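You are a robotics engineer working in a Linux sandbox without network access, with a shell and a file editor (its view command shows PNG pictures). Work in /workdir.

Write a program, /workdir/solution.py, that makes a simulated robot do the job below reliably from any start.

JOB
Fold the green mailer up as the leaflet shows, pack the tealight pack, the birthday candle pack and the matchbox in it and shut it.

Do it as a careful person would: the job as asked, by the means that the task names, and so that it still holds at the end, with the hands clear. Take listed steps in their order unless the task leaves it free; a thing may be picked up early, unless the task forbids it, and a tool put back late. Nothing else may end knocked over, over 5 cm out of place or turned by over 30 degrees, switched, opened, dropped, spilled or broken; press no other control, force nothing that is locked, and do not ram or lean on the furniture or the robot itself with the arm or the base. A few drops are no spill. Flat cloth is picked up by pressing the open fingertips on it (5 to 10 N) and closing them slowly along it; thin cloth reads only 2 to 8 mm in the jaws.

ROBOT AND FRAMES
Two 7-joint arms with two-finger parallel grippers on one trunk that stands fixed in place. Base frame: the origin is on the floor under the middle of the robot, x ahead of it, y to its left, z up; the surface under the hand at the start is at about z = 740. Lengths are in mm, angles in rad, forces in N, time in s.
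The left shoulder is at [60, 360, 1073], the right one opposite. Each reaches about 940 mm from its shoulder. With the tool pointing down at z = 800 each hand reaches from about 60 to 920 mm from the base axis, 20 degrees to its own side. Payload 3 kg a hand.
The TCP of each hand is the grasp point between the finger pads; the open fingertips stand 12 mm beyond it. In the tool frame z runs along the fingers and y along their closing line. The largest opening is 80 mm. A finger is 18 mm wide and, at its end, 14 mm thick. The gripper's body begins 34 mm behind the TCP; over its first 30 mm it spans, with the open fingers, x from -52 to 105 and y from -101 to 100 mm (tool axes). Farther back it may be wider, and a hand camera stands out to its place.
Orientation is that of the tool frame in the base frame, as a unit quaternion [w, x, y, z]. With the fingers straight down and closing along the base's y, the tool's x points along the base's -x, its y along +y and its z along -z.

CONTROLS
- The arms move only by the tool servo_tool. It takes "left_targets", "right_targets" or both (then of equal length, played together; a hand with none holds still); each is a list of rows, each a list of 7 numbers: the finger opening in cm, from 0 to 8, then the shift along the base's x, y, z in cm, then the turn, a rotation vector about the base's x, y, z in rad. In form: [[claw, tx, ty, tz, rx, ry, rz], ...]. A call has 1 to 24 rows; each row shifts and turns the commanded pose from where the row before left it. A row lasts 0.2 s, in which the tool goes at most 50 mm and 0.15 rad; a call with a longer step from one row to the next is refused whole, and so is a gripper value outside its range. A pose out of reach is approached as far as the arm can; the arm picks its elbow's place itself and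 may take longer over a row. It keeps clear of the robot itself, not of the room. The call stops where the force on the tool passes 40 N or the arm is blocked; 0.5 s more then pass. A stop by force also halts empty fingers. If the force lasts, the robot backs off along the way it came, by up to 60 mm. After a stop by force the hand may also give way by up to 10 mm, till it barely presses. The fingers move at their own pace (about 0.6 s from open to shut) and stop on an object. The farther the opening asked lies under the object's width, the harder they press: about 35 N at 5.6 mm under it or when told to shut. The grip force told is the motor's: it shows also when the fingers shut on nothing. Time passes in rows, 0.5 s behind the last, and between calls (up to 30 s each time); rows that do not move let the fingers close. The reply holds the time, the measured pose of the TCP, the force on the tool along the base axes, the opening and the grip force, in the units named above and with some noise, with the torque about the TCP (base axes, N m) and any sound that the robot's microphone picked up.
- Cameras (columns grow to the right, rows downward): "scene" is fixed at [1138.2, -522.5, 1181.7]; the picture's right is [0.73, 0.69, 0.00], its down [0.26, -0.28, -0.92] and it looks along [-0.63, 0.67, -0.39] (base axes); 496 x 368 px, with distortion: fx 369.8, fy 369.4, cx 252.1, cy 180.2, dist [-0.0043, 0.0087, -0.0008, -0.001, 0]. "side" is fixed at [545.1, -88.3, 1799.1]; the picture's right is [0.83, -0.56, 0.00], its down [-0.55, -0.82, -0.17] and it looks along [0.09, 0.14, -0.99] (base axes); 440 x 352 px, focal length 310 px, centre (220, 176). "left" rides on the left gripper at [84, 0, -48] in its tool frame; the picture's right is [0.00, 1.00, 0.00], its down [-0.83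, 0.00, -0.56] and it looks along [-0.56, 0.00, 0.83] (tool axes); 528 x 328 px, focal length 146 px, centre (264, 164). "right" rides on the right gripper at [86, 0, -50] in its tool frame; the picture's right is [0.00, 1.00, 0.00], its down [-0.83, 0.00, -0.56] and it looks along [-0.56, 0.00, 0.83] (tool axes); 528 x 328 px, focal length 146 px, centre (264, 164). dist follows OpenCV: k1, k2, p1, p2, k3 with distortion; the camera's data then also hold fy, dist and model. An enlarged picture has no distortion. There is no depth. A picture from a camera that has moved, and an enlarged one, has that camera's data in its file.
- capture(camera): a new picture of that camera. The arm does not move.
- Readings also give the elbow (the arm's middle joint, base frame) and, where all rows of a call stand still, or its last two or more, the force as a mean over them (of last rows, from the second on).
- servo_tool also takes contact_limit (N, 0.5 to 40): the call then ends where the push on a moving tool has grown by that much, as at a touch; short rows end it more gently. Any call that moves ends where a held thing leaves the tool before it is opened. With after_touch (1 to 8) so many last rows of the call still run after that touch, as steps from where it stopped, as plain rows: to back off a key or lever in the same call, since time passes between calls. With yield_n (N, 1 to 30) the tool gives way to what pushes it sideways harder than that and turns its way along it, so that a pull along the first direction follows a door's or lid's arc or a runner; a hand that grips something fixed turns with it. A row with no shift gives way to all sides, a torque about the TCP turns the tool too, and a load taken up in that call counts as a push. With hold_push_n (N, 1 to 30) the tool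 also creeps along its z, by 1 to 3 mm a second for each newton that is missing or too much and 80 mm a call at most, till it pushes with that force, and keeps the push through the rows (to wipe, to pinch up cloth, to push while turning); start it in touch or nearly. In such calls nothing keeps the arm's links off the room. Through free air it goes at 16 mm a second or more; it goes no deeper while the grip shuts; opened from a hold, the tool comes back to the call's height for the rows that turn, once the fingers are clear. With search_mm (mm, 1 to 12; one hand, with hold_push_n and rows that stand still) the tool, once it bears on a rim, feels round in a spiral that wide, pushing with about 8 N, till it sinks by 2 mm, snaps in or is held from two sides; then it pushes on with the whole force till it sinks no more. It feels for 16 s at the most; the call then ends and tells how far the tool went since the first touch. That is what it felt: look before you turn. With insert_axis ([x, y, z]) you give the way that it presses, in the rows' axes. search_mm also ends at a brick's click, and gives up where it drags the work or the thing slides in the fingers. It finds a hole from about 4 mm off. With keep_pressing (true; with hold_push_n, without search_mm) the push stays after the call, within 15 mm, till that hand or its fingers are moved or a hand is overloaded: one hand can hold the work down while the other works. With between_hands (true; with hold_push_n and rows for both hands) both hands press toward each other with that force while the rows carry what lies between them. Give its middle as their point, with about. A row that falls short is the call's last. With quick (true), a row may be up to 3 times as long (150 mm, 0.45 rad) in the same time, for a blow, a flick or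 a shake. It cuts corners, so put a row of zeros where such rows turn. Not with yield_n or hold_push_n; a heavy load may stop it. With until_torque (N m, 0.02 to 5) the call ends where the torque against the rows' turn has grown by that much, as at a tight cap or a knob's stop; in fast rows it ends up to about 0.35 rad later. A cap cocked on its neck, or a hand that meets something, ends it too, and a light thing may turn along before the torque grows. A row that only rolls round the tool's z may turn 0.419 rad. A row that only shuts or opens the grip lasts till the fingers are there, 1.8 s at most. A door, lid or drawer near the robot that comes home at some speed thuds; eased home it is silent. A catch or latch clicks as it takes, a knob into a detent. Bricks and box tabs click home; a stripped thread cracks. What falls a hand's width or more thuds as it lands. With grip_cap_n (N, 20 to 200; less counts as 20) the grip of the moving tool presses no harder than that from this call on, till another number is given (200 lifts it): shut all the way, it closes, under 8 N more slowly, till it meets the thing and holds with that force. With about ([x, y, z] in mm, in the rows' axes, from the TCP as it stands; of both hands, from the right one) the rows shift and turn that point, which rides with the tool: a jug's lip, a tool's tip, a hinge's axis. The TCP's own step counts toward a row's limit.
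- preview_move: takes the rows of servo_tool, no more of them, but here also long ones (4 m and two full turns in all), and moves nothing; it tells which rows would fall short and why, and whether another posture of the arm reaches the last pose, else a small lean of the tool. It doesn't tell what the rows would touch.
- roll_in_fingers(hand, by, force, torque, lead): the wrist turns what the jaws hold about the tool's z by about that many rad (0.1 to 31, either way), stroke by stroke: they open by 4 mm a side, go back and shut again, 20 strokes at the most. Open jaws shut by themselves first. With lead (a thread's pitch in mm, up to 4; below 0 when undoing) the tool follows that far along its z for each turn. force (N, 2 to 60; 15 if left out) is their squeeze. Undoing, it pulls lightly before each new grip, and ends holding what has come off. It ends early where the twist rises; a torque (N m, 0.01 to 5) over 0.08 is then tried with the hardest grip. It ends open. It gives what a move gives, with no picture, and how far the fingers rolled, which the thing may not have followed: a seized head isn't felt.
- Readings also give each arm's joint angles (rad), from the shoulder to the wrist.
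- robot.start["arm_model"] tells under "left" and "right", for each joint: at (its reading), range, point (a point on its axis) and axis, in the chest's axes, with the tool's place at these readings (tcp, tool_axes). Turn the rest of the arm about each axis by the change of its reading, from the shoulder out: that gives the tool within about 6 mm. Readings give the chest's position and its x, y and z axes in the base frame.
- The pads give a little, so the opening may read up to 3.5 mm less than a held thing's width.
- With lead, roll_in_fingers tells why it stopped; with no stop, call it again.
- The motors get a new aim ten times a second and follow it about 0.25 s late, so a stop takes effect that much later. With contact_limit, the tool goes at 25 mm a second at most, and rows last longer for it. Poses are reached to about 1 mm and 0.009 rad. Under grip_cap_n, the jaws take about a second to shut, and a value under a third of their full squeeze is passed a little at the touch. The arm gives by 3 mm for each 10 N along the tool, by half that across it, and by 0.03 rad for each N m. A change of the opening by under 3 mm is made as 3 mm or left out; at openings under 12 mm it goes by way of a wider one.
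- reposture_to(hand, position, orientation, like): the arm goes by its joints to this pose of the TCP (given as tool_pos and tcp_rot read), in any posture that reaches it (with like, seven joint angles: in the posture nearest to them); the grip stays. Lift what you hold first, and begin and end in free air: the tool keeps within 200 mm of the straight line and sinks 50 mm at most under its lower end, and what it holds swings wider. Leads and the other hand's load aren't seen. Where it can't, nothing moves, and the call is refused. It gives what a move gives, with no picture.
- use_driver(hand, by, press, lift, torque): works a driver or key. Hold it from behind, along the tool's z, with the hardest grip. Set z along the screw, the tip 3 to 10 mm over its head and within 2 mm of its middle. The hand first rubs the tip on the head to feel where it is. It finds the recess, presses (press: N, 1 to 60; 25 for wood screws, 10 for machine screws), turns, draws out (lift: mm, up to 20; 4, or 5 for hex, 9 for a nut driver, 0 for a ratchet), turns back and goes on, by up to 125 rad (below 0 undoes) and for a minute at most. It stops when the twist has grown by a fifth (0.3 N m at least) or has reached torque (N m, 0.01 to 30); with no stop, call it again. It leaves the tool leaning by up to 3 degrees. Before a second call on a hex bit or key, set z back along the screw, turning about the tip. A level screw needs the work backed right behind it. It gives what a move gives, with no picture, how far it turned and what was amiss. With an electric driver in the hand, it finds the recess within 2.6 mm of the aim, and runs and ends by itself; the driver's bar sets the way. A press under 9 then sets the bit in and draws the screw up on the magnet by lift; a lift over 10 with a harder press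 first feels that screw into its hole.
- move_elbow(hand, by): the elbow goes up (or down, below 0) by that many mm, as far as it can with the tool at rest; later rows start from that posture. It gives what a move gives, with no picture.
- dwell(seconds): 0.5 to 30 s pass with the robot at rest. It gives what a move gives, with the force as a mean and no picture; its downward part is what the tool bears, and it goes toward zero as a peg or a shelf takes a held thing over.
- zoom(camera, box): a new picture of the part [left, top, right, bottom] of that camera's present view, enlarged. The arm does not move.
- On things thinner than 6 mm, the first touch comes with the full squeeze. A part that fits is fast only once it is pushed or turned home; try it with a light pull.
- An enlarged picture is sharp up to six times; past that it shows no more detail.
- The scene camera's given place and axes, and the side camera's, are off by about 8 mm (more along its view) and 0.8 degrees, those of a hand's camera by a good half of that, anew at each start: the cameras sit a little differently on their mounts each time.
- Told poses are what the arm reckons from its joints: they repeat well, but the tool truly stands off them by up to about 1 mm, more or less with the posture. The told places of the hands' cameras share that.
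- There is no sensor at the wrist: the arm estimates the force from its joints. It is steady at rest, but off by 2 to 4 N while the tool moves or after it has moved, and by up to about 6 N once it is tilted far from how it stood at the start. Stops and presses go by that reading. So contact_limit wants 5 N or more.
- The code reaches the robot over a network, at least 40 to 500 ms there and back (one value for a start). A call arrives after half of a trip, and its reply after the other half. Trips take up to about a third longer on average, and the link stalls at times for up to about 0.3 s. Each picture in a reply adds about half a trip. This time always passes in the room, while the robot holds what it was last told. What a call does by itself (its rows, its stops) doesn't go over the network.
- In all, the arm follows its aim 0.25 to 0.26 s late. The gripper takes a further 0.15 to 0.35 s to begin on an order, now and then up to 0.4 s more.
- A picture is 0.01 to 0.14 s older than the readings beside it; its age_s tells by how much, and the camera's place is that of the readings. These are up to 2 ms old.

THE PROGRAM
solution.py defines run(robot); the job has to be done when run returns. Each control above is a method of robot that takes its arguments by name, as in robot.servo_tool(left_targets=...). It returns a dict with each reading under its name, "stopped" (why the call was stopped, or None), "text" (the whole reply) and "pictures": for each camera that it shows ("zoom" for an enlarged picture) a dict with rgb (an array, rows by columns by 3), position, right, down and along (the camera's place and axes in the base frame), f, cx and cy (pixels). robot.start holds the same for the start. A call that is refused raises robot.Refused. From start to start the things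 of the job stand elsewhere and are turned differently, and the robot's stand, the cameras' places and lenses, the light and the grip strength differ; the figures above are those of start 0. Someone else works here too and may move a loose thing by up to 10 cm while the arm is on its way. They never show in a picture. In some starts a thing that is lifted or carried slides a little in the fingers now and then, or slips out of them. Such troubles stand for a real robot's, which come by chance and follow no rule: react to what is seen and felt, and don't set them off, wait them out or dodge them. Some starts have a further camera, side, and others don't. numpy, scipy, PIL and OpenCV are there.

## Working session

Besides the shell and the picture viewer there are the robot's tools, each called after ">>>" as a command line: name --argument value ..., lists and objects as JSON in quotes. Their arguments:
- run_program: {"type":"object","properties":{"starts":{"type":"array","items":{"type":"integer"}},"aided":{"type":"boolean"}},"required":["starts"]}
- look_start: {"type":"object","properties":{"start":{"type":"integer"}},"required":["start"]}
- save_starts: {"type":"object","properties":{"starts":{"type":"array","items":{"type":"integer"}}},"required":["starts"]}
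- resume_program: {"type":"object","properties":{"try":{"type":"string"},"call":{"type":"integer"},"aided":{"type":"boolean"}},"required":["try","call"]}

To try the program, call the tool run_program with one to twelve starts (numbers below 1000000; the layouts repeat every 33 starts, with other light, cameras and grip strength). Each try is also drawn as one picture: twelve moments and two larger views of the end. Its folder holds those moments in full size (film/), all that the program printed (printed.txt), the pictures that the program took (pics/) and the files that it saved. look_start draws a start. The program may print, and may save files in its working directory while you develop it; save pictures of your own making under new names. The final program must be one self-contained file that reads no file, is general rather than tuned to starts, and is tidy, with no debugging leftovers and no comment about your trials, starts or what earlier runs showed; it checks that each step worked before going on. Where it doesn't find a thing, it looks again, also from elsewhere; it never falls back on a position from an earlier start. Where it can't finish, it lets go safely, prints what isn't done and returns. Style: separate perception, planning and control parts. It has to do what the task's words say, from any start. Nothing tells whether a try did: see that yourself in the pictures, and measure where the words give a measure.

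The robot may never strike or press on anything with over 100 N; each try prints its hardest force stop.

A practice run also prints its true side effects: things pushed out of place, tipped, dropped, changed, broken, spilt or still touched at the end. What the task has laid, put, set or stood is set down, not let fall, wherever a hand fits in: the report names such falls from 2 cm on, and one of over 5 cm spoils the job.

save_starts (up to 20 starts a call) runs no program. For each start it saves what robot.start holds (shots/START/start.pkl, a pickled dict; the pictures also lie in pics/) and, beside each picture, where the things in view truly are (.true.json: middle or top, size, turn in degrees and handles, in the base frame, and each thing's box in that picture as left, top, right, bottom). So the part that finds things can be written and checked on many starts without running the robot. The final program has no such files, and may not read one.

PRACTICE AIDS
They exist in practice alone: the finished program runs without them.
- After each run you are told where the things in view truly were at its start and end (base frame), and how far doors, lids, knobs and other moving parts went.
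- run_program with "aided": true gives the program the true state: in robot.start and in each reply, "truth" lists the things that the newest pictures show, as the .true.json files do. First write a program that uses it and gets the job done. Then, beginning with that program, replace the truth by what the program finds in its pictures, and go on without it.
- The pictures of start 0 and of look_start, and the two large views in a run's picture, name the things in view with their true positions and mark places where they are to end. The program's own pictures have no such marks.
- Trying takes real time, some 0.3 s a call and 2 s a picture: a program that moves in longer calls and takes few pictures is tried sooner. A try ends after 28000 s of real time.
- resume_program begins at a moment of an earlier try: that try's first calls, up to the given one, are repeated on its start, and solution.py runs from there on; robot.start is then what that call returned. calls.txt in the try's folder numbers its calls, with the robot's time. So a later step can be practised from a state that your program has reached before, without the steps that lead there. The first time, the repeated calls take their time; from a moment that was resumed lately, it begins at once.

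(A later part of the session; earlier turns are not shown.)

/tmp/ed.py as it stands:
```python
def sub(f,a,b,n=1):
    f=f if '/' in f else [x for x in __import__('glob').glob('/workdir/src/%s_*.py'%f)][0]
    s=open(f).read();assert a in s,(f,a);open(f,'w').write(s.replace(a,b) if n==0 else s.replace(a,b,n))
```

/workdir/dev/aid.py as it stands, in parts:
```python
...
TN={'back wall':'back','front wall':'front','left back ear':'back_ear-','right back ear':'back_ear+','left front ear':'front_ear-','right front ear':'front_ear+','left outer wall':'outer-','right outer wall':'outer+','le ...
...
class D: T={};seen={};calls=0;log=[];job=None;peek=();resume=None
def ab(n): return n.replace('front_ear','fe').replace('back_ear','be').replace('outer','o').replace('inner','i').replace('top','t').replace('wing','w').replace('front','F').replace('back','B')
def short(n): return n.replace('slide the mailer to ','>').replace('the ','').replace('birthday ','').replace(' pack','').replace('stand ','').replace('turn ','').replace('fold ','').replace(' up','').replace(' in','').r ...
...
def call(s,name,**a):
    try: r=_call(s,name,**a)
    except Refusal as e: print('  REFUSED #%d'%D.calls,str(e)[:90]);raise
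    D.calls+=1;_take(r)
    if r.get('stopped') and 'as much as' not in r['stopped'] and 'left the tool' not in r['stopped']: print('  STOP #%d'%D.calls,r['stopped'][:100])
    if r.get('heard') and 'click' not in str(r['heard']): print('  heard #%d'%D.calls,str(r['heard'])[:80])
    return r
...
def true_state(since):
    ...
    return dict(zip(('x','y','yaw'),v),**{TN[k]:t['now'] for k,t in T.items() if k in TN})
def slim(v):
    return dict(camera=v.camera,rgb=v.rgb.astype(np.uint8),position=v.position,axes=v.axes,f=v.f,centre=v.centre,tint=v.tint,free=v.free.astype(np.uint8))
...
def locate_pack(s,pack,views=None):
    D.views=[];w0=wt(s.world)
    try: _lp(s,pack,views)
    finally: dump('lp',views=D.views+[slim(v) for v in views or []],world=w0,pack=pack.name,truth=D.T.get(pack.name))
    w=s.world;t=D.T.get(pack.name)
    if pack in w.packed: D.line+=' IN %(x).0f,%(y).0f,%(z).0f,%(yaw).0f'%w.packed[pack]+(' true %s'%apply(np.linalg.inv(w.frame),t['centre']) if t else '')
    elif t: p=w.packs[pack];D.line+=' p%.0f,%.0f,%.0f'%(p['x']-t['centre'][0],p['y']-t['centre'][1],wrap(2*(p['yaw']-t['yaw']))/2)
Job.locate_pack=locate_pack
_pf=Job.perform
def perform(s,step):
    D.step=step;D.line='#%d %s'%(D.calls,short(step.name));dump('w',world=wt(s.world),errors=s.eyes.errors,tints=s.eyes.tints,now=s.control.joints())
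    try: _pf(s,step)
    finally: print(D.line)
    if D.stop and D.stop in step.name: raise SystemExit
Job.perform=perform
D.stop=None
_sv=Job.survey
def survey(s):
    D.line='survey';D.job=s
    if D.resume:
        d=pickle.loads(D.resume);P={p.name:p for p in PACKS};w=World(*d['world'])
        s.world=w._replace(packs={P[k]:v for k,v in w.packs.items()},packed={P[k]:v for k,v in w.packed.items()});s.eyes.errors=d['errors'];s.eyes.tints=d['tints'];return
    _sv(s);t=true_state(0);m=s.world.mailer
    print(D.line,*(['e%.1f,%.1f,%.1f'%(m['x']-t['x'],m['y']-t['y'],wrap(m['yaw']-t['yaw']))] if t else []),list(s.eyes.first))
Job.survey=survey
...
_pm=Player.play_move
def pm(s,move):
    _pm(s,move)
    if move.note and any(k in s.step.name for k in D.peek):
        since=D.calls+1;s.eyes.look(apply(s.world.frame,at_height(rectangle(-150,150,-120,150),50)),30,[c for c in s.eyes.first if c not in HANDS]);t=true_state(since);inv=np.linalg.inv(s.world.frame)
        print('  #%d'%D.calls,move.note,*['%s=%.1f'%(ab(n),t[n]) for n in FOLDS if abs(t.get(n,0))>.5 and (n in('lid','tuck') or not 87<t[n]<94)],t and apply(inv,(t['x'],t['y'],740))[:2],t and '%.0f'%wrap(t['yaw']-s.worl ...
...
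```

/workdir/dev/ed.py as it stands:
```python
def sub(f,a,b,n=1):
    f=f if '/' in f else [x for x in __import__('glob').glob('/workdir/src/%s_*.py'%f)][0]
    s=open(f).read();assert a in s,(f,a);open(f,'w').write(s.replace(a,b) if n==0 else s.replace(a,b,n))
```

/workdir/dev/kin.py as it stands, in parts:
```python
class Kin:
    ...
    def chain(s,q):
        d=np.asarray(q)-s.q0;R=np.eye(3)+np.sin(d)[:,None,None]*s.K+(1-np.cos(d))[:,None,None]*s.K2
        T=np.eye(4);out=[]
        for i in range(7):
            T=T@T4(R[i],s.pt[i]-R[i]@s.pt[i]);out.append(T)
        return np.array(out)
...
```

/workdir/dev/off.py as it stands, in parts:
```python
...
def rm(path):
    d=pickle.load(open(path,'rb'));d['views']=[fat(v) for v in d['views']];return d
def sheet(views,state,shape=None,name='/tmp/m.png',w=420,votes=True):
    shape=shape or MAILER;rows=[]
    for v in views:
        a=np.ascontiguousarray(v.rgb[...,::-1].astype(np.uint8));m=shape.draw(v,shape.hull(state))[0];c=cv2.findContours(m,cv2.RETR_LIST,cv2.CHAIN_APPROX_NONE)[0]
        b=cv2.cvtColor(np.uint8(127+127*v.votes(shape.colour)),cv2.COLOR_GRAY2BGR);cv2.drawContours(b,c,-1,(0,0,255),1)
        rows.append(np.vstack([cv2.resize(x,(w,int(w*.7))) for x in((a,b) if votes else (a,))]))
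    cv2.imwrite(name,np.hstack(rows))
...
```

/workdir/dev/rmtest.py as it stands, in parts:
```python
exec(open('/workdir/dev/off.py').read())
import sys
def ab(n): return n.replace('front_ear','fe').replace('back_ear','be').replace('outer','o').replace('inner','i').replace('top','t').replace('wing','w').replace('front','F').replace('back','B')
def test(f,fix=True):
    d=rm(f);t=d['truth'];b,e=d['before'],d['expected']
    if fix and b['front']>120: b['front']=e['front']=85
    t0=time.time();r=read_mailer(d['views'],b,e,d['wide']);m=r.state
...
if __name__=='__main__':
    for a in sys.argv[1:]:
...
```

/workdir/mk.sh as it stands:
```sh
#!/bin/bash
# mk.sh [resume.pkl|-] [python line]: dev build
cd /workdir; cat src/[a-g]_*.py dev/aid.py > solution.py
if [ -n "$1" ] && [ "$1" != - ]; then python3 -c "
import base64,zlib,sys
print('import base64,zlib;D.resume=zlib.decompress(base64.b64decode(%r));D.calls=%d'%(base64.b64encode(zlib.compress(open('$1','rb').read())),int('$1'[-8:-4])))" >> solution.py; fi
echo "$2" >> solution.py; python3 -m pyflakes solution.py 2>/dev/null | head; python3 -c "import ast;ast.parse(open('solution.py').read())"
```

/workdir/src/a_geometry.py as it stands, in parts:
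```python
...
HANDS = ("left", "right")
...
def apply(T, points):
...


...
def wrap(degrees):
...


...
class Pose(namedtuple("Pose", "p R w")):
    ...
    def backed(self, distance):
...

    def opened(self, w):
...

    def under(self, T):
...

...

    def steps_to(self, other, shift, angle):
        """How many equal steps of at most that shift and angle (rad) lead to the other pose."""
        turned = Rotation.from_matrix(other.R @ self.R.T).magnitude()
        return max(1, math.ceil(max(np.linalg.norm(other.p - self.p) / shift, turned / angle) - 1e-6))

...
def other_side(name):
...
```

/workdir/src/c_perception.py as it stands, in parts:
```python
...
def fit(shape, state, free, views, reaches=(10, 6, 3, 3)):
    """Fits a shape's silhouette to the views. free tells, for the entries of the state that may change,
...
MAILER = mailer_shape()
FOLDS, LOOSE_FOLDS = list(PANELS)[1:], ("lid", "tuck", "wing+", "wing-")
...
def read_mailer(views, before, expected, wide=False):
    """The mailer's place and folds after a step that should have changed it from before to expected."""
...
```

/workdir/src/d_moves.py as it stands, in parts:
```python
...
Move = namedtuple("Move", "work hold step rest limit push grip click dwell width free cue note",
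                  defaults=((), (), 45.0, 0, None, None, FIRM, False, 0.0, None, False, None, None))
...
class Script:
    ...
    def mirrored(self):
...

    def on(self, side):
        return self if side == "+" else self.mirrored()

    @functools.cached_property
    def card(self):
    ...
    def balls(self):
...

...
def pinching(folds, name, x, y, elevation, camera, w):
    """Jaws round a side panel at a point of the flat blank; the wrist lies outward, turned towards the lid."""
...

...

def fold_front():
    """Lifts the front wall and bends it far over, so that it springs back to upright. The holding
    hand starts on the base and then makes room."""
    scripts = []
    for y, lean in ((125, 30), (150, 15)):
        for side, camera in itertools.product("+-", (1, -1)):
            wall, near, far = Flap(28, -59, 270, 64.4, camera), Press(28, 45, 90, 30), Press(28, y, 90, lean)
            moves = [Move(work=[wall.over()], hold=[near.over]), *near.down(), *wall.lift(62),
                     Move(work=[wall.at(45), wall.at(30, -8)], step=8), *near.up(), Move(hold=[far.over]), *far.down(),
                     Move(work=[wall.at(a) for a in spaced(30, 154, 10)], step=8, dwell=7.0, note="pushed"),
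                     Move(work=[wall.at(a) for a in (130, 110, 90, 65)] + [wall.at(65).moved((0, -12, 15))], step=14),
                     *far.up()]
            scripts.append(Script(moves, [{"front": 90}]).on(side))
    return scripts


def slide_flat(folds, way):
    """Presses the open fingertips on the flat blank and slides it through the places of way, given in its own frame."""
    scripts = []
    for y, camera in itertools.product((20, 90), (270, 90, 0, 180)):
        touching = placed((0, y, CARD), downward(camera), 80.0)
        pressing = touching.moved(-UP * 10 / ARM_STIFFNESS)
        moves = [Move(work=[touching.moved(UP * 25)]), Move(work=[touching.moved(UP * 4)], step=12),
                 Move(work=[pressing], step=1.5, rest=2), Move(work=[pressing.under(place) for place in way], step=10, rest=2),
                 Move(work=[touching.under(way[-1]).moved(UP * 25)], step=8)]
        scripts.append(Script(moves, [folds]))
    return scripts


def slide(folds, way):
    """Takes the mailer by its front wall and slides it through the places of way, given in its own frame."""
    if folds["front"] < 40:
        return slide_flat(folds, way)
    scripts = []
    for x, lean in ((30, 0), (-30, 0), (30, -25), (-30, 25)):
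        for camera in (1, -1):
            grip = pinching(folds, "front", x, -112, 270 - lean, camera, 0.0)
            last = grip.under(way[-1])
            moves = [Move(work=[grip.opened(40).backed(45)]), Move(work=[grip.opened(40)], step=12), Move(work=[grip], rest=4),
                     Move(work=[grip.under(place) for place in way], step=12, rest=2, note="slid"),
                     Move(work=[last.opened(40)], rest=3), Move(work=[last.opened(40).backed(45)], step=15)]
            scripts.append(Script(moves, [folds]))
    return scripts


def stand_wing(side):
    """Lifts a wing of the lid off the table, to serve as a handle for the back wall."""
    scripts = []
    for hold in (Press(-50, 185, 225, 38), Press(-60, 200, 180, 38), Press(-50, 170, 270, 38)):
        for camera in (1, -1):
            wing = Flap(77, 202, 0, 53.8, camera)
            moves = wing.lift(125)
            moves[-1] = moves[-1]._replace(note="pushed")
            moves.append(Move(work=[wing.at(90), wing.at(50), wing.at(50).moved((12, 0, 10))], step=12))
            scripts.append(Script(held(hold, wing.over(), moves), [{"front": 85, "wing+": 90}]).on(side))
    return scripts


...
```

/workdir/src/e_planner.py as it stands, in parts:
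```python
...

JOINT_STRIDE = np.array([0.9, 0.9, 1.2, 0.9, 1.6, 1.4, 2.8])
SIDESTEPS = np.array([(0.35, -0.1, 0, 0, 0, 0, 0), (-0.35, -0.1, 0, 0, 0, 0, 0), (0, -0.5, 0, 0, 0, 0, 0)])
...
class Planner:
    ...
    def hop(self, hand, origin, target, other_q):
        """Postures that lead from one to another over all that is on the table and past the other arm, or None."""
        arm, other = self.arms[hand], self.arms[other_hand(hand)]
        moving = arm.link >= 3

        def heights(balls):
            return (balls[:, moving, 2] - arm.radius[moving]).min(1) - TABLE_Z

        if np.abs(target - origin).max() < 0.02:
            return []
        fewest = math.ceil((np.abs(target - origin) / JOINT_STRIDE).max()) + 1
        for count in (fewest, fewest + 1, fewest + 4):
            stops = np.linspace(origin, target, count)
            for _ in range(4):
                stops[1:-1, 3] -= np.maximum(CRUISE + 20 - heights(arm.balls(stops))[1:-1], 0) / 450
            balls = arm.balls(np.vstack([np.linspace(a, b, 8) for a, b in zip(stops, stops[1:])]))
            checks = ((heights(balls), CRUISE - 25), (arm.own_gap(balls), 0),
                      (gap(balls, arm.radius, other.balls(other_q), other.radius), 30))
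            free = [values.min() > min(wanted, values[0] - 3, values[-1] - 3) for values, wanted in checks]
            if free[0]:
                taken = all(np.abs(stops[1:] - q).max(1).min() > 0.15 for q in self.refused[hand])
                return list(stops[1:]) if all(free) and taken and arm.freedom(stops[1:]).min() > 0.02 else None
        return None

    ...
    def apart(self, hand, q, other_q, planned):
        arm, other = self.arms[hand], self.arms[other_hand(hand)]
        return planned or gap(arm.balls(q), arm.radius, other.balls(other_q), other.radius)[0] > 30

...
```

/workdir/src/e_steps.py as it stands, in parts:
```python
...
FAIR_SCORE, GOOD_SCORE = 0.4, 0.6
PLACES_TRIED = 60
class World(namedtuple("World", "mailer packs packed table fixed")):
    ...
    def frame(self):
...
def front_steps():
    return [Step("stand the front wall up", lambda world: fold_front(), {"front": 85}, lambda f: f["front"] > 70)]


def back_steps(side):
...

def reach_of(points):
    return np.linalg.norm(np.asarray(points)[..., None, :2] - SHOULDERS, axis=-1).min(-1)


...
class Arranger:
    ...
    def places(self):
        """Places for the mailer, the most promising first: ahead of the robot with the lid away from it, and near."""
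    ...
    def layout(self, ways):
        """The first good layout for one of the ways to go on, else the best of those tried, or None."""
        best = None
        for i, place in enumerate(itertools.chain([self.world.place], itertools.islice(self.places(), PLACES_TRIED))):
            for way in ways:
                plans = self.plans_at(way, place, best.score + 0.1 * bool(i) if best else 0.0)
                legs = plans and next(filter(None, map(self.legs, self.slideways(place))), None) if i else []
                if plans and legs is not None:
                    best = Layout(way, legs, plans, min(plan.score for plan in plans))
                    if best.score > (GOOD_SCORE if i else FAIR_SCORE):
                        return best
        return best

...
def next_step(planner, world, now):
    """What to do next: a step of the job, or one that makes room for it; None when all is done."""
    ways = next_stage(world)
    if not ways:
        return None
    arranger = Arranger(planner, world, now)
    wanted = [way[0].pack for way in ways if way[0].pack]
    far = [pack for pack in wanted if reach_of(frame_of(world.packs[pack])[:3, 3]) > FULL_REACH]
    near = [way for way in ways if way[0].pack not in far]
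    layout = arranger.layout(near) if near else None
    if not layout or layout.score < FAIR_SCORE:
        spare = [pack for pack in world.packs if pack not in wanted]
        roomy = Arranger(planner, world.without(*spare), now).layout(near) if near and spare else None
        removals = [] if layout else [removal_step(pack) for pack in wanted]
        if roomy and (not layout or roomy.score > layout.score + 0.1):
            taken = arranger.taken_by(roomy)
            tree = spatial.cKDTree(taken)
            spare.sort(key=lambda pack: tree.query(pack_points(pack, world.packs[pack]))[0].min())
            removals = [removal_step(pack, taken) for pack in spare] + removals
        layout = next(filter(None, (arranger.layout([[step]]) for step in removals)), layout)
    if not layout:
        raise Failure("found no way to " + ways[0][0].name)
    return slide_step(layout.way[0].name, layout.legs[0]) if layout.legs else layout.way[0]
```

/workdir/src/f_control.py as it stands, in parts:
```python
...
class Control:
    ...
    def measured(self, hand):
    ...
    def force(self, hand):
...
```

>>> resume_program --try "093_start5" --call 343 --aided true

```text
start 5: the program ran to its end; ended at 581 s after 60 calls; force stops 0; side effects: none; picture: runs/094_start5/film.png
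truly, at the start (base frame, mm): green mailer middle [492.0, -276.0, 741.0], turned -43.0 degrees; tealight pack middle [375.0, -638.0, 749.0], turned -75.0 degrees; green mailer inside top [495.0, -273.0, 743.0], turned -43.0 degrees; birthday candle pack middle [414.0, -515.0, 748.0], turned 151.0 degrees; matchbox middle [376.0, -435.0, 748.0], turned -15.0 degrees; green mailer front wall middle [431.0, -343.0, 741.0], turned to 0.0 degrees (shut 90.0, open 0.0); green mailer left front ear middle [350.0, -267.0, 741.0], turned to -0.0 degrees (shut 90.0, open 0.0); green mailer left lid wing middle [542.0, -73.0, 741.0], turned to 0.0 degrees (shut 90.0, open 0.0); green mailer left back ear middle [472.0, -134.0, 741.0], turned to 0.0 degrees (shut 90.0, open 0.0); green mailer right front ear middle [513.0, -417.0, 741.0], turned to -0.0 degrees (shut 90.0, open 0.0); green mailer left outer wall middle [403.0, -194.0, 741.0], turned to -0.0 degrees (shut 90.0, open 0.0); green mailer lid middle [615.0, -142.0, 741.0], turned to -0.0 degrees (shut 90.0, open 0.0); green mailer left inner wall middle [351.0, -145.0, 741.0], turned to 0.0 degrees (shut 90.0, open 0.0); green mailer left wall top middle [377.0, -169.0, 741.0], turned to 0.0 degrees (shut 90.0, open 0.0); green mailer back wall middle [555.0, -208.0, 741.0], turned to -0.0 degrees (shut 90.0, open 0.0); green mailer tuck flap middle [674.0, -79.0, 741.0], turned to -0.0 degrees (shut 90.0, open 0.0)
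truly, at the end (base frame, mm): green mailer middle [569.0, -61.0, 741.0], turned -100.0 degrees; tealight pack middle [375.0, -638.0, 749.0], turned -75.0 degrees; green mailer inside top [573.0, -62.0, 743.0], turned -100.0 degrees; birthday candle pack middle [414.0, -515.0, 748.0], turned 151.0 degrees; matchbox middle [376.0, -435.0, 748.0], turned -15.0 degrees; green mailer tuck flap middle [644.0, -75.0, 949.0], turned to -1.2 degrees (shut 90.0, open 0.0); green mailer left lid wing middle [652.0, 26.0, 864.0], turned to 0.1 degrees (shut 90.0, open 0.0); green mailer right lid wing middle [600.0, -162.0, 866.0], turned to 45.7 degrees (shut 90.0, open 0.0); green mailer lid middle [634.0, -73.0, 864.0], turned to -6.8 degrees (shut 90.0, open 0.0); green mailer left wall top middle [585.0, 23.0, 807.0], turned to 88.2 degrees (shut 90.0, open 0.0); green mailer left inner wall middle [584.0, 19.0, 775.0], turned to 91.2 degrees (shut 90.0, open 0.0); green mailer left outer wall middle [585.0, 26.0, 774.0], turned to 89.6 degrees (shut 90.0, open 0.0); green mailer left front ear middle [551.0, 29.0, 774.0], turned to 89.5 degrees (shut 90.0, open 0.0); green mailer left back ear middle [617.0, 17.0, 773.0], turned to 89.5 degrees (shut 90.0, open 0.0); green mailer front wall middle [510.0, -50.0, 774.0], turned to 88.0 degrees (shut 90.0, open 0.0); green mailer back wall middle [627.0, -72.0, 774.0], turned to 90.0 degrees (shut 90.0, open 0.0)
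truly, parts that move: green mailer front wall turns from 90 (shut) to 0 (open) degrees: 0 at the start, 0 to 147.6 on the way, 88 at the end; green mailer left front ear turns from 90 (shut) to 0 (open) degrees: -0 at the start, -26.3 to 133.2 on the way, 89.5 at the end; green mailer left lid wing turns from 90 (shut) to 0 (open) degrees: 0 at the start, 0 to 0.1 on the way, 0.1 at the end; green mailer left back ear turns from 90 (shut) to 0 (open) degrees: 0 at the start, -1.2 to 119.9 on the way, 89.5 at the end; green mailer right front ear turns from 90 (shut) to 0 (open) degrees: -0 at the start, -26.3 to -0 on the way, -10.7 at the end; green mailer left outer wall turns from 90 (shut) to 0 (open) degrees: -0 at the start, -3.8 to 90.4 on the way, 89.6 at the end; green mailer lid turns from 90 (shut) to 0 (open) degrees: -0 at the start, -18.8 to -0 on the way, -6.8 at the end; green mailer left inner wall turns from 90 (shut) to 0 (open) degrees: 0 at the start, 0 to 131.7 on the way, 91.2 at the end
  #363 backed be+=-0.8 o+=0.8 w+=45.6 t-=10.6 i-=84.8 [-0.2  0.7] -0 l[-1.5  0.   1.6] r[ 1.3 -1.5  8.7] w 59.8 2.9
  #366 over F=83.7 o+=0.7 w+=45.6 t-=9.2 i-=131.7 [-0.3  1.3] -0 l[1.4 0.2 1.6] r[ 1.6 -1.2  9.6] w 43.2 2.9
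  #369 closing F=84.0 be+=-0.9 o+=0.7 w+=45.6 t-=45.0 i-=125.4 [-0.6  2.2] -1 l[ 4.4 -1.2  0.4] r[ 1.5 -1.1  8.5] w 15.1 2.9
  #375 flat F=84.4 be+=-1.4 o+=0.7 w+=45.6 i-=67.8 [-1.6  3.5] -1 l[ 2.4 -6.1 24.1] r[ 0.5  0.9 -0.9] w 33.6 2.9
  #380 shut F=84.4 o+=0.6 w+=45.7 t-=68.8 i-=111.2 [0.4 3.4] -0 l[-2.9 -2.7  1.5] r[ 3.6  2.1 -1. ] w 9.1 2.9
  #385 clicked o+=0.6 w+=45.7 t-=81.9 i-=98.4 [1.5 5.1] -1 l[-3.4 -6.8 28. ] r[ 4.7  2.8 -1.2] w 9.6 2.9
  #389 seated o+=0.6 w+=45.7 [1.1 5. ] -1 l[-3.5 -3.5 20.9] r[ 5.1  2.1 -1.4] w 14.4 2.9
#347 roll- l1.0 ok0.71 e-1,-0,-0 B=90 fe-=90 be-=90 o-=90 t-=90 i-=90
```

```bash
cd /workdir && python3 - <<'E'
exec(open('/workdir/dev/ed.py').read())
sub('dev/aid.py',"""    if r.get('stopped') and 'as much""","""    if name not in('zoom','capture') and D.job and D.job.world: trace(s,name,a,r)
    if r.get('stopped') and 'as much""")
sub('dev/aid.py',"def slim(v):","""D.note=''
def trace(s,name,a,r):
    w=D.job.world;inv=np.linalg.inv(w.frame);t=true_state(D.calls);T={TN[k]:v['now'] for k,v in D.T.items() if k in TN and D.seen[k]==D.calls}
    o=['#%d'%D.calls,short(D.step.name) if D.step else '',name[:3],D.note or '']+['%s=%.0f'%(ab(n),T[n]) for n in FOLDS if abs(T.get(n,0))>1.5 and not(88.5<T[n]<91.5)]
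    if t: o.append('@%.1f,%.1f,%.1f,z%.0f'%(*apply(inv,(t['x'],t['y'],740))[:2],wrap(t['yaw']-w.mailer['yaw']),D.T['green mailer']['centre'][2]-741))
    for h in HANDS:
        p=apply(inv,s.measured(h).p)
        if p[2]<250: o.append('%s(%.0f,%.0f,%.1f)w%.1f f(%.0f,%.0f,%.0f)'%(h[0],*p,s.measured(h).w,*inv[:3,:3]@s.force(h)))
    o+=[str(r.get('heard') or '')[:40],(r.get('stopped') or '')[:60]]
    open('trace.txt','a').write(' '.join(filter(None,o))+'\\n')
def slim(v):""")
sub('dev/aid.py',"""    _pm(s,move)
""","""    D.note=move.note or move.cue;_pm(s,move);D.note=''
""")
sub('dev/aid.py',"""    finally: print(D.line)
""","""    finally:
        open('steps.txt','a').write(D.line+'\\n')
        if D.loud or step.name==D.prev or 'W' in D.line: print(D.line)
        D.prev=step.name if 'x' not in step.result else None
""")
sub('dev/aid.py',"D.stop=None","D.stop=None;D.loud=False;D.prev=None")
sub('dev/aid.py',"    print(D.line,*(['e","    open('steps.txt','a').write(D.line+'\\n');print(len(s.eyes.first),'cams',*(['e")
sub('dev/aid.py',",list(s.eyes.first))",")")
E
sed -n '59,72p' runs/093_start6/calls.txt | tr '\n' ';'; ./mk.sh runs/093_start6/w_0058.pkl "D.loud=True;D.stop='front'"
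```

```text
59 85.2 s reposture_to;60 86.6 s servo_tool;61 88.8 s servo_tool;62 89.1 s zoom;63 89.5 s zoom;64 90.0 s zoom;65 90.4 s zoom;66 91.9 s servo_tool;67 94.1 s servo_tool;68 96.7 s servo_tool;69 98.6 s servo_tool;70 100.4 s servo_tool;71 102.2 s servo_tool;72 105.0 s servo_tool;
```

>>> resume_program --try "093_start6" --call 58 --aided true

```text
start 6: the program ran to its end; ended at 110 s after 26 calls; force stops 1, the hardest at 40 N; side effects: none; picture: runs/095_start6/film.png
truly, at the start (base frame, mm): green mailer middle [420.0, -220.0, 741.0], turned -75.0 degrees; tealight pack middle [364.0, -437.0, 749.0], turned -87.0 degrees; green mailer inside top [424.0, -219.0, 743.0], turned -75.0 degrees; birthday candle pack middle [401.0, -577.0, 748.0], turned -57.0 degrees; matchbox middle [500.0, -509.0, 748.0], turned -112.0 degrees; green mailer left back ear middle [478.0, -89.0, 741.0], turned to 0.0 degrees (shut 90.0, open 0.0); green mailer left lid wing middle [569.0, -75.0, 741.0], turned to 0.0 degrees (shut 90.0, open 0.0); green mailer left wall top middle [379.0, -68.0, 741.0], turned to 0.0 degrees (shut 90.0, open 0.0); green mailer left outer wall middle [389.0, -103.0, 741.0], turned to -0.0 degrees (shut 90.0, open 0.0); green mailer left inner wall middle [370.0, -34.0, 741.0], turned to 0.0 degrees (shut 90.0, open 0.0); green mailer back wall middle [508.0, -196.0, 741.0], turned to -0.0 degrees (shut 90.0, open 0.0); green mailer right inner wall middle [470.0, -405.0, 741.0], turned to 0.0 degrees (shut 90.0, open 0.0); green mailer lid middle [595.0, -173.0, 741.0], turned to -0.0 degrees (shut 90.0, open 0.0); green mailer right wall top middle [461.0, -371.0, 741.0], turned to 0.0 degrees (shut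 90.0, open 0.0); green mailer right front ear middle [362.0, -351.0, 741.0], turned to -0.0 degrees (shut 90.0, open 0.0); green mailer left front ear middle [304.0, -136.0, 741.0], turned to -0.0 degrees (shut 90.0, open 0.0)
truly, at the end (base frame, mm): green mailer middle [447.0, -148.0, 741.0], turned -77.0 degrees; tealight pack middle [364.0, -437.0, 749.0], turned -87.0 degrees; green mailer inside top [451.0, -147.0, 743.0], turned -77.0 degrees; birthday candle pack middle [401.0, -577.0, 748.0], turned -57.0 degrees; matchbox middle [500.0, -509.0, 748.0], turned -112.0 degrees; green mailer left outer wall middle [421.0, -30.0, 742.0], turned to 0.0 degrees (shut 90.0, open 0.0); green mailer left back ear middle [511.0, -20.0, 742.0], turned to 0.0 degrees (shut 90.0, open 0.0); green mailer back wall middle [537.0, -128.0, 741.0], turned to -0.0 degrees (shut 90.0, open 0.0); green mailer left wall top middle [413.0, 5.0, 742.0], turned to 0.1 degrees (shut 90.0, open 0.0); green mailer left front ear middle [335.0, -59.0, 742.0], turned to 0.0 degrees (shut 90.0, open 0.0); green mailer left inner wall middle [405.0, 39.0, 742.0], turned to 0.0 degrees (shut 90.0, open 0.0); green mailer front wall middle [358.0, -168.0, 742.0], turned to 0.0 degrees (shut 90.0, open 0.0); green mailer left lid wing middle [603.0, -10.0, 742.0], turned to 0.0 degrees (shut 90.0, open 0.0); green mailer lid middle [625.0, -108.0, 742.0], turned to 0.0 degrees (shut 90.0, open 0.0); green mailer right back ear middle [560.0, -237.0, 742.0], turned to 0.0 degrees (shut 90.0, open 0.0); green mailer right outer wall middle [474.0, -266.0, 742.0], turned to 0.0 degrees (shut 90.0, open 0.0)
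truly, parts that move: green mailer left back ear turns from 90 (shut) to 0 (open) degrees: 0 at the start, 0 to 0 on the way, 0 at the end; green mailer left lid wing turns from 90 (shut) to 0 (open) degrees: 0 at the start, 0 to 0 on the way, 0 at the end; green mailer left wall top turns from 90 (shut) to 0 (open) degrees: 0 at the start, 0 to 0.1 on the way, 0.1 at the end; green mailer left outer wall turns from 90 (shut) to 0 (open) degrees: -0 at the start, -0 to -0 on the way, 0 at the end; green mailer left inner wall turns from 90 (shut) to 0 (open) degrees: 0 at the start, 0 to 0 on the way, 0 at the end; green mailer back wall turns from 90 (shut) to 0 (open) degrees: -0 at the start, -0 to -0 on the way, -0 at the end; green mailer right inner wall turns from 90 (shut) to 0 (open) degrees: 0 at the start, 0 to 0 on the way, 0 at the end; green mailer lid turns from 90 (shut) to 0 (open) degrees: -0 at the start, -0 to -0 on the way, 0 at the end
  STOP #72 stopped in row 15 (right hand): the force on the tool passed its limit at 40 N (the readings are fro
Trying to slide the mailer to stand the front wall up: a move was stopped: stopped in row 8 (right hand): the force on the tool changed by as much as was asked; the commanded pose now lies on the row's line, as far along as the tool got.
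#62 >front r1.1 ok0.91 e0,1,-0 at 447,-147,-77
```

```bash
cd /workdir && cat runs/095_start6/trace.txt | cut -c1-170
```

```text
#63 >front rep @1.0,-0.8,0.1,z0
#64 >front ser @1.0,-0.8,0.1,z0
#65 >front ser @1.0,-0.8,0.1,z0 r(0,20,40.4)w80.0 f(1,-1,0)
#70 >front ser @1.0,-0.8,0.1,z0 r(-0,20,18.6)w80.0 f(1,1,-0)
#71 >front ser @0.8,-0.7,0.2,z0 r(-1,20,15.4)w80.0 f(1,-3,11)
#72 >front ser @-45.6,22.2,-1.2,z1 r(-94,51,15.4)w80.0 f(-1,1,2) stopped in row 15 (right hand): the force on the tool passed
#73 >front ser @-61.5,44.2,-2.1,z0 r(-121,80,15.4)w80.0 f(-0,1,1) stopped in row 8 (right hand): the force on the tool changed
#74 >front ser @-61.5,44.2,-2.1,z0 r(-120,80,16.7)w80.0 f(-0,0,-0)
#75 >front ser @-61.5,44.2,-2.1,z0 r(-120,79,72.0)w80.0 f(-0,-1,-2)
#76 >front ser @-61.5,44.2,-2.1,z0
```

```bash
cd /workdir && python3 - <<'E'
exec(open('/workdir/dev/ed.py').read())
s=open('/workdir/src/d_moves.py').read();a=s.index('def slide_flat');b=s.index('def stand_wing')
s=s[:a]+'''def slide(folds, way):
    """Takes the mailer by its front wall, or by a raised wing while that wall lies flat, and slides it
    through the places of way, given in its own frame."""
    if folds["front"] > 40:
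        grips = [pinching(folds, "front", x, -112, 270 - lean, camera, 0.0)
                 for x, lean in ((30, 0), (-30, 0), (30, -25), (-30, 25)) for camera in (1, -1)]
    else:
        grips = [pinching({"wing+": 72}, "wing+", 115, 198, elevation, camera, 0.0).on(side)
                 for side in "+-" if folds["wing" + side] > 45 for elevation in (0, 25, -20) for camera in (1, -1)]
    scripts = []
    for grip in grips:
        last = grip.under(way[-1])
        moves = [Move(work=[grip.opened(40).backed(45)]), Move(work=[grip.opened(40)], step=12), Move(work=[grip], rest=4),
                 Move(work=[grip.under(place) for place in way], step=12, rest=2, note="slid"),
                 Move(work=[last.opened(40)], rest=3), Move(work=[last.opened(40).backed(45)], step=15)]
        scripts.append(Script(moves, [folds]))
    return scripts


'''+s[b:];open('/workdir/src/d_moves.py','w').write(s)
sub('a','''    def steps_to(self''','''    def on(self, side):
        return self if side == "+" else self.mirrored()

    def steps_to(self''')
sub('d','def fold_front():','def fold_front(folds):')
sub('d','''        for side, camera in itertools.product("+-", (1, -1)):
            wall,''','''        for side, camera in itertools.product((side for side in "+-" if folds["wing" + side] < 30), (1, -1)):
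            wall,''')
sub('d','[{"front": 90}]).on(side))','[{"front": 90, "wing-": folds[other_side("wing" + side)]}]).on(side))')
sub('src/e_steps.py','lambda world: fold_front(),','lambda world: fold_front(world.mailer),')
sub('src/e_steps.py','''        for i, place in enumerate(itertools.chain([self.world.place], itertools.islice(self.places(), PLACES_TRIED))):''','''        elsewhere = itertools.islice(self.places(), PLACES_TRIED if has_handle(self.world.mailer) else 0)
        for i, place in enumerate(itertools.chain([self.world.place], elsewhere)):''')
sub('src/e_steps.py','''def reach_of(points):''','''def has_handle(folds):
    return folds["front"] > 40 or max(folds["wing+"], folds["wing-"]) > 45


def reach_of(points):''')
sub('src/e_steps.py','''    if not layout or layout.score < FAIR_SCORE:
        spare''','''    if (not layout or layout.score < GOOD_SCORE) and not has_handle(world.mailer):
        handle = arranger.layout([back_steps(side)[:1] for side in "+-"])
        layout = max(filter(None, (layout, handle)), key=lambda option: option.score, default=None)
    if not layout or layout.score < FAIR_SCORE:
        spare''')
sub('src/e_planner.py','other.balls(other_q), other.radius), 30))','other.balls(other_q), other.radius), PASSING_GAP))')
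sub('src/e_planner.py','other.balls(other_q), other.radius)[0] > 30','other.balls(other_q), other.radius)[0] > PASSING_GAP')
sub('src/e_planner.py','JOINT_STRIDE =','PASSING_GAP = 45.0\nJOINT_STRIDE =')
E
OMP_NUM_THREADS=1 python3 dev/sim.py 5 6 10 | cut -c1-200 &
cat > /tmp/t.py <<'E'
__name__='x';exec(open('/workdir/dev/rmtest.py').read())
F=sorted(glob.glob('/workdir/runs/093_start6/rm_*'))
for f in F[9:14]:
    d,r=test(f);t=d['truth']
    if t:
        r2=fit(MAILER,{**r.state,**{k:t[k] for k in('x','y','yaw')}},{"x":8,"y":8,"yaw":3},d['views'],(3,3));print('   from truth %.2f'%r2.agreement,r2.points,*['%.1f'%(r2.state[k]-t[k]) for k in('x','y','yaw')],[v.camera for v in d['views']])
d=rm(F[9]);sheet(d['views'],read_mailer(d['views'],d['before'],d['expected']).state,MAILER,w=400)
E
OMP_NUM_THREADS=1 python3 /tmp/t.py; wait
```

```text
093_6/rm_0367.pkl ok0.75 n541 s0.4 e1.4,0.9,-0.5 be+=61/64 w+=57/62 0.4s
   from truth 0.76 547 1.4 0.9 -0.5 ['scene', 'right', 'left', 'side']
093_6/rm_0396.pkl ok0.71 n550 s0.4 e4.3,0.8,-1.5 fe+=69/74 be+=60/64 w-=6/0 0.3s
   from truth 0.72 561 3.6 1.0 -1.3 ['scene', 'right', 'left', 'side']
093_6/rm_0432.pkl ok0.62 n392 s0.3 e4.6,0.3,-1.3 fe+=69/74 be+=60/66 o+=4/999 t+=36/7 i+=8/42 w+=69/75 w-=6/0 0.5s
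   from truth 0.64 397 4.5 0.3 -1.3 ['scene', 'right', 'left']
093_6/rm_0467.pkl ok0.56 n345 s0.3 e4.3,0.3,-1.6 fe+=69/85 be+=60/82 o+=43/41 t+=33/22 i+=4/23 w+=71/75 t-=90/85 i-=90/95 w-=5/0 0.5s
   from truth 0.56 331 4.1 0.2 -1.6 ['scene', 'right', 'left']
093_6/rm_0507.pkl ok0.57 n368 s0.5 e7.1,-1.2,-0.5 F=84/90 fe+=90/90 be+=90/90 o+=90/90 t+=90/88 i+=90/91 w+=71/80 t-=90/84 0.5s
   from truth 0.52 333 7.0 -1.8 -0.2 ['scene', 'right', 'left']
5 a wing >510,-60,-62 front >460,-60,-98 back SIDE- >560,-60,-98 SIDE+ candle tealight matchbox LID 20s
6 a wing >435,-150,-98 front back(0.4) >560,-60,-98 SIDE- SIDE+ candle tealight matchbox LID 22s
10 a wing >472,146,-14 front >535,210,-74 back >510,180,-98 SIDE- >510,270,-74 SIDE+ candle tealight matchbox >560,60,-86 LID 25s
```

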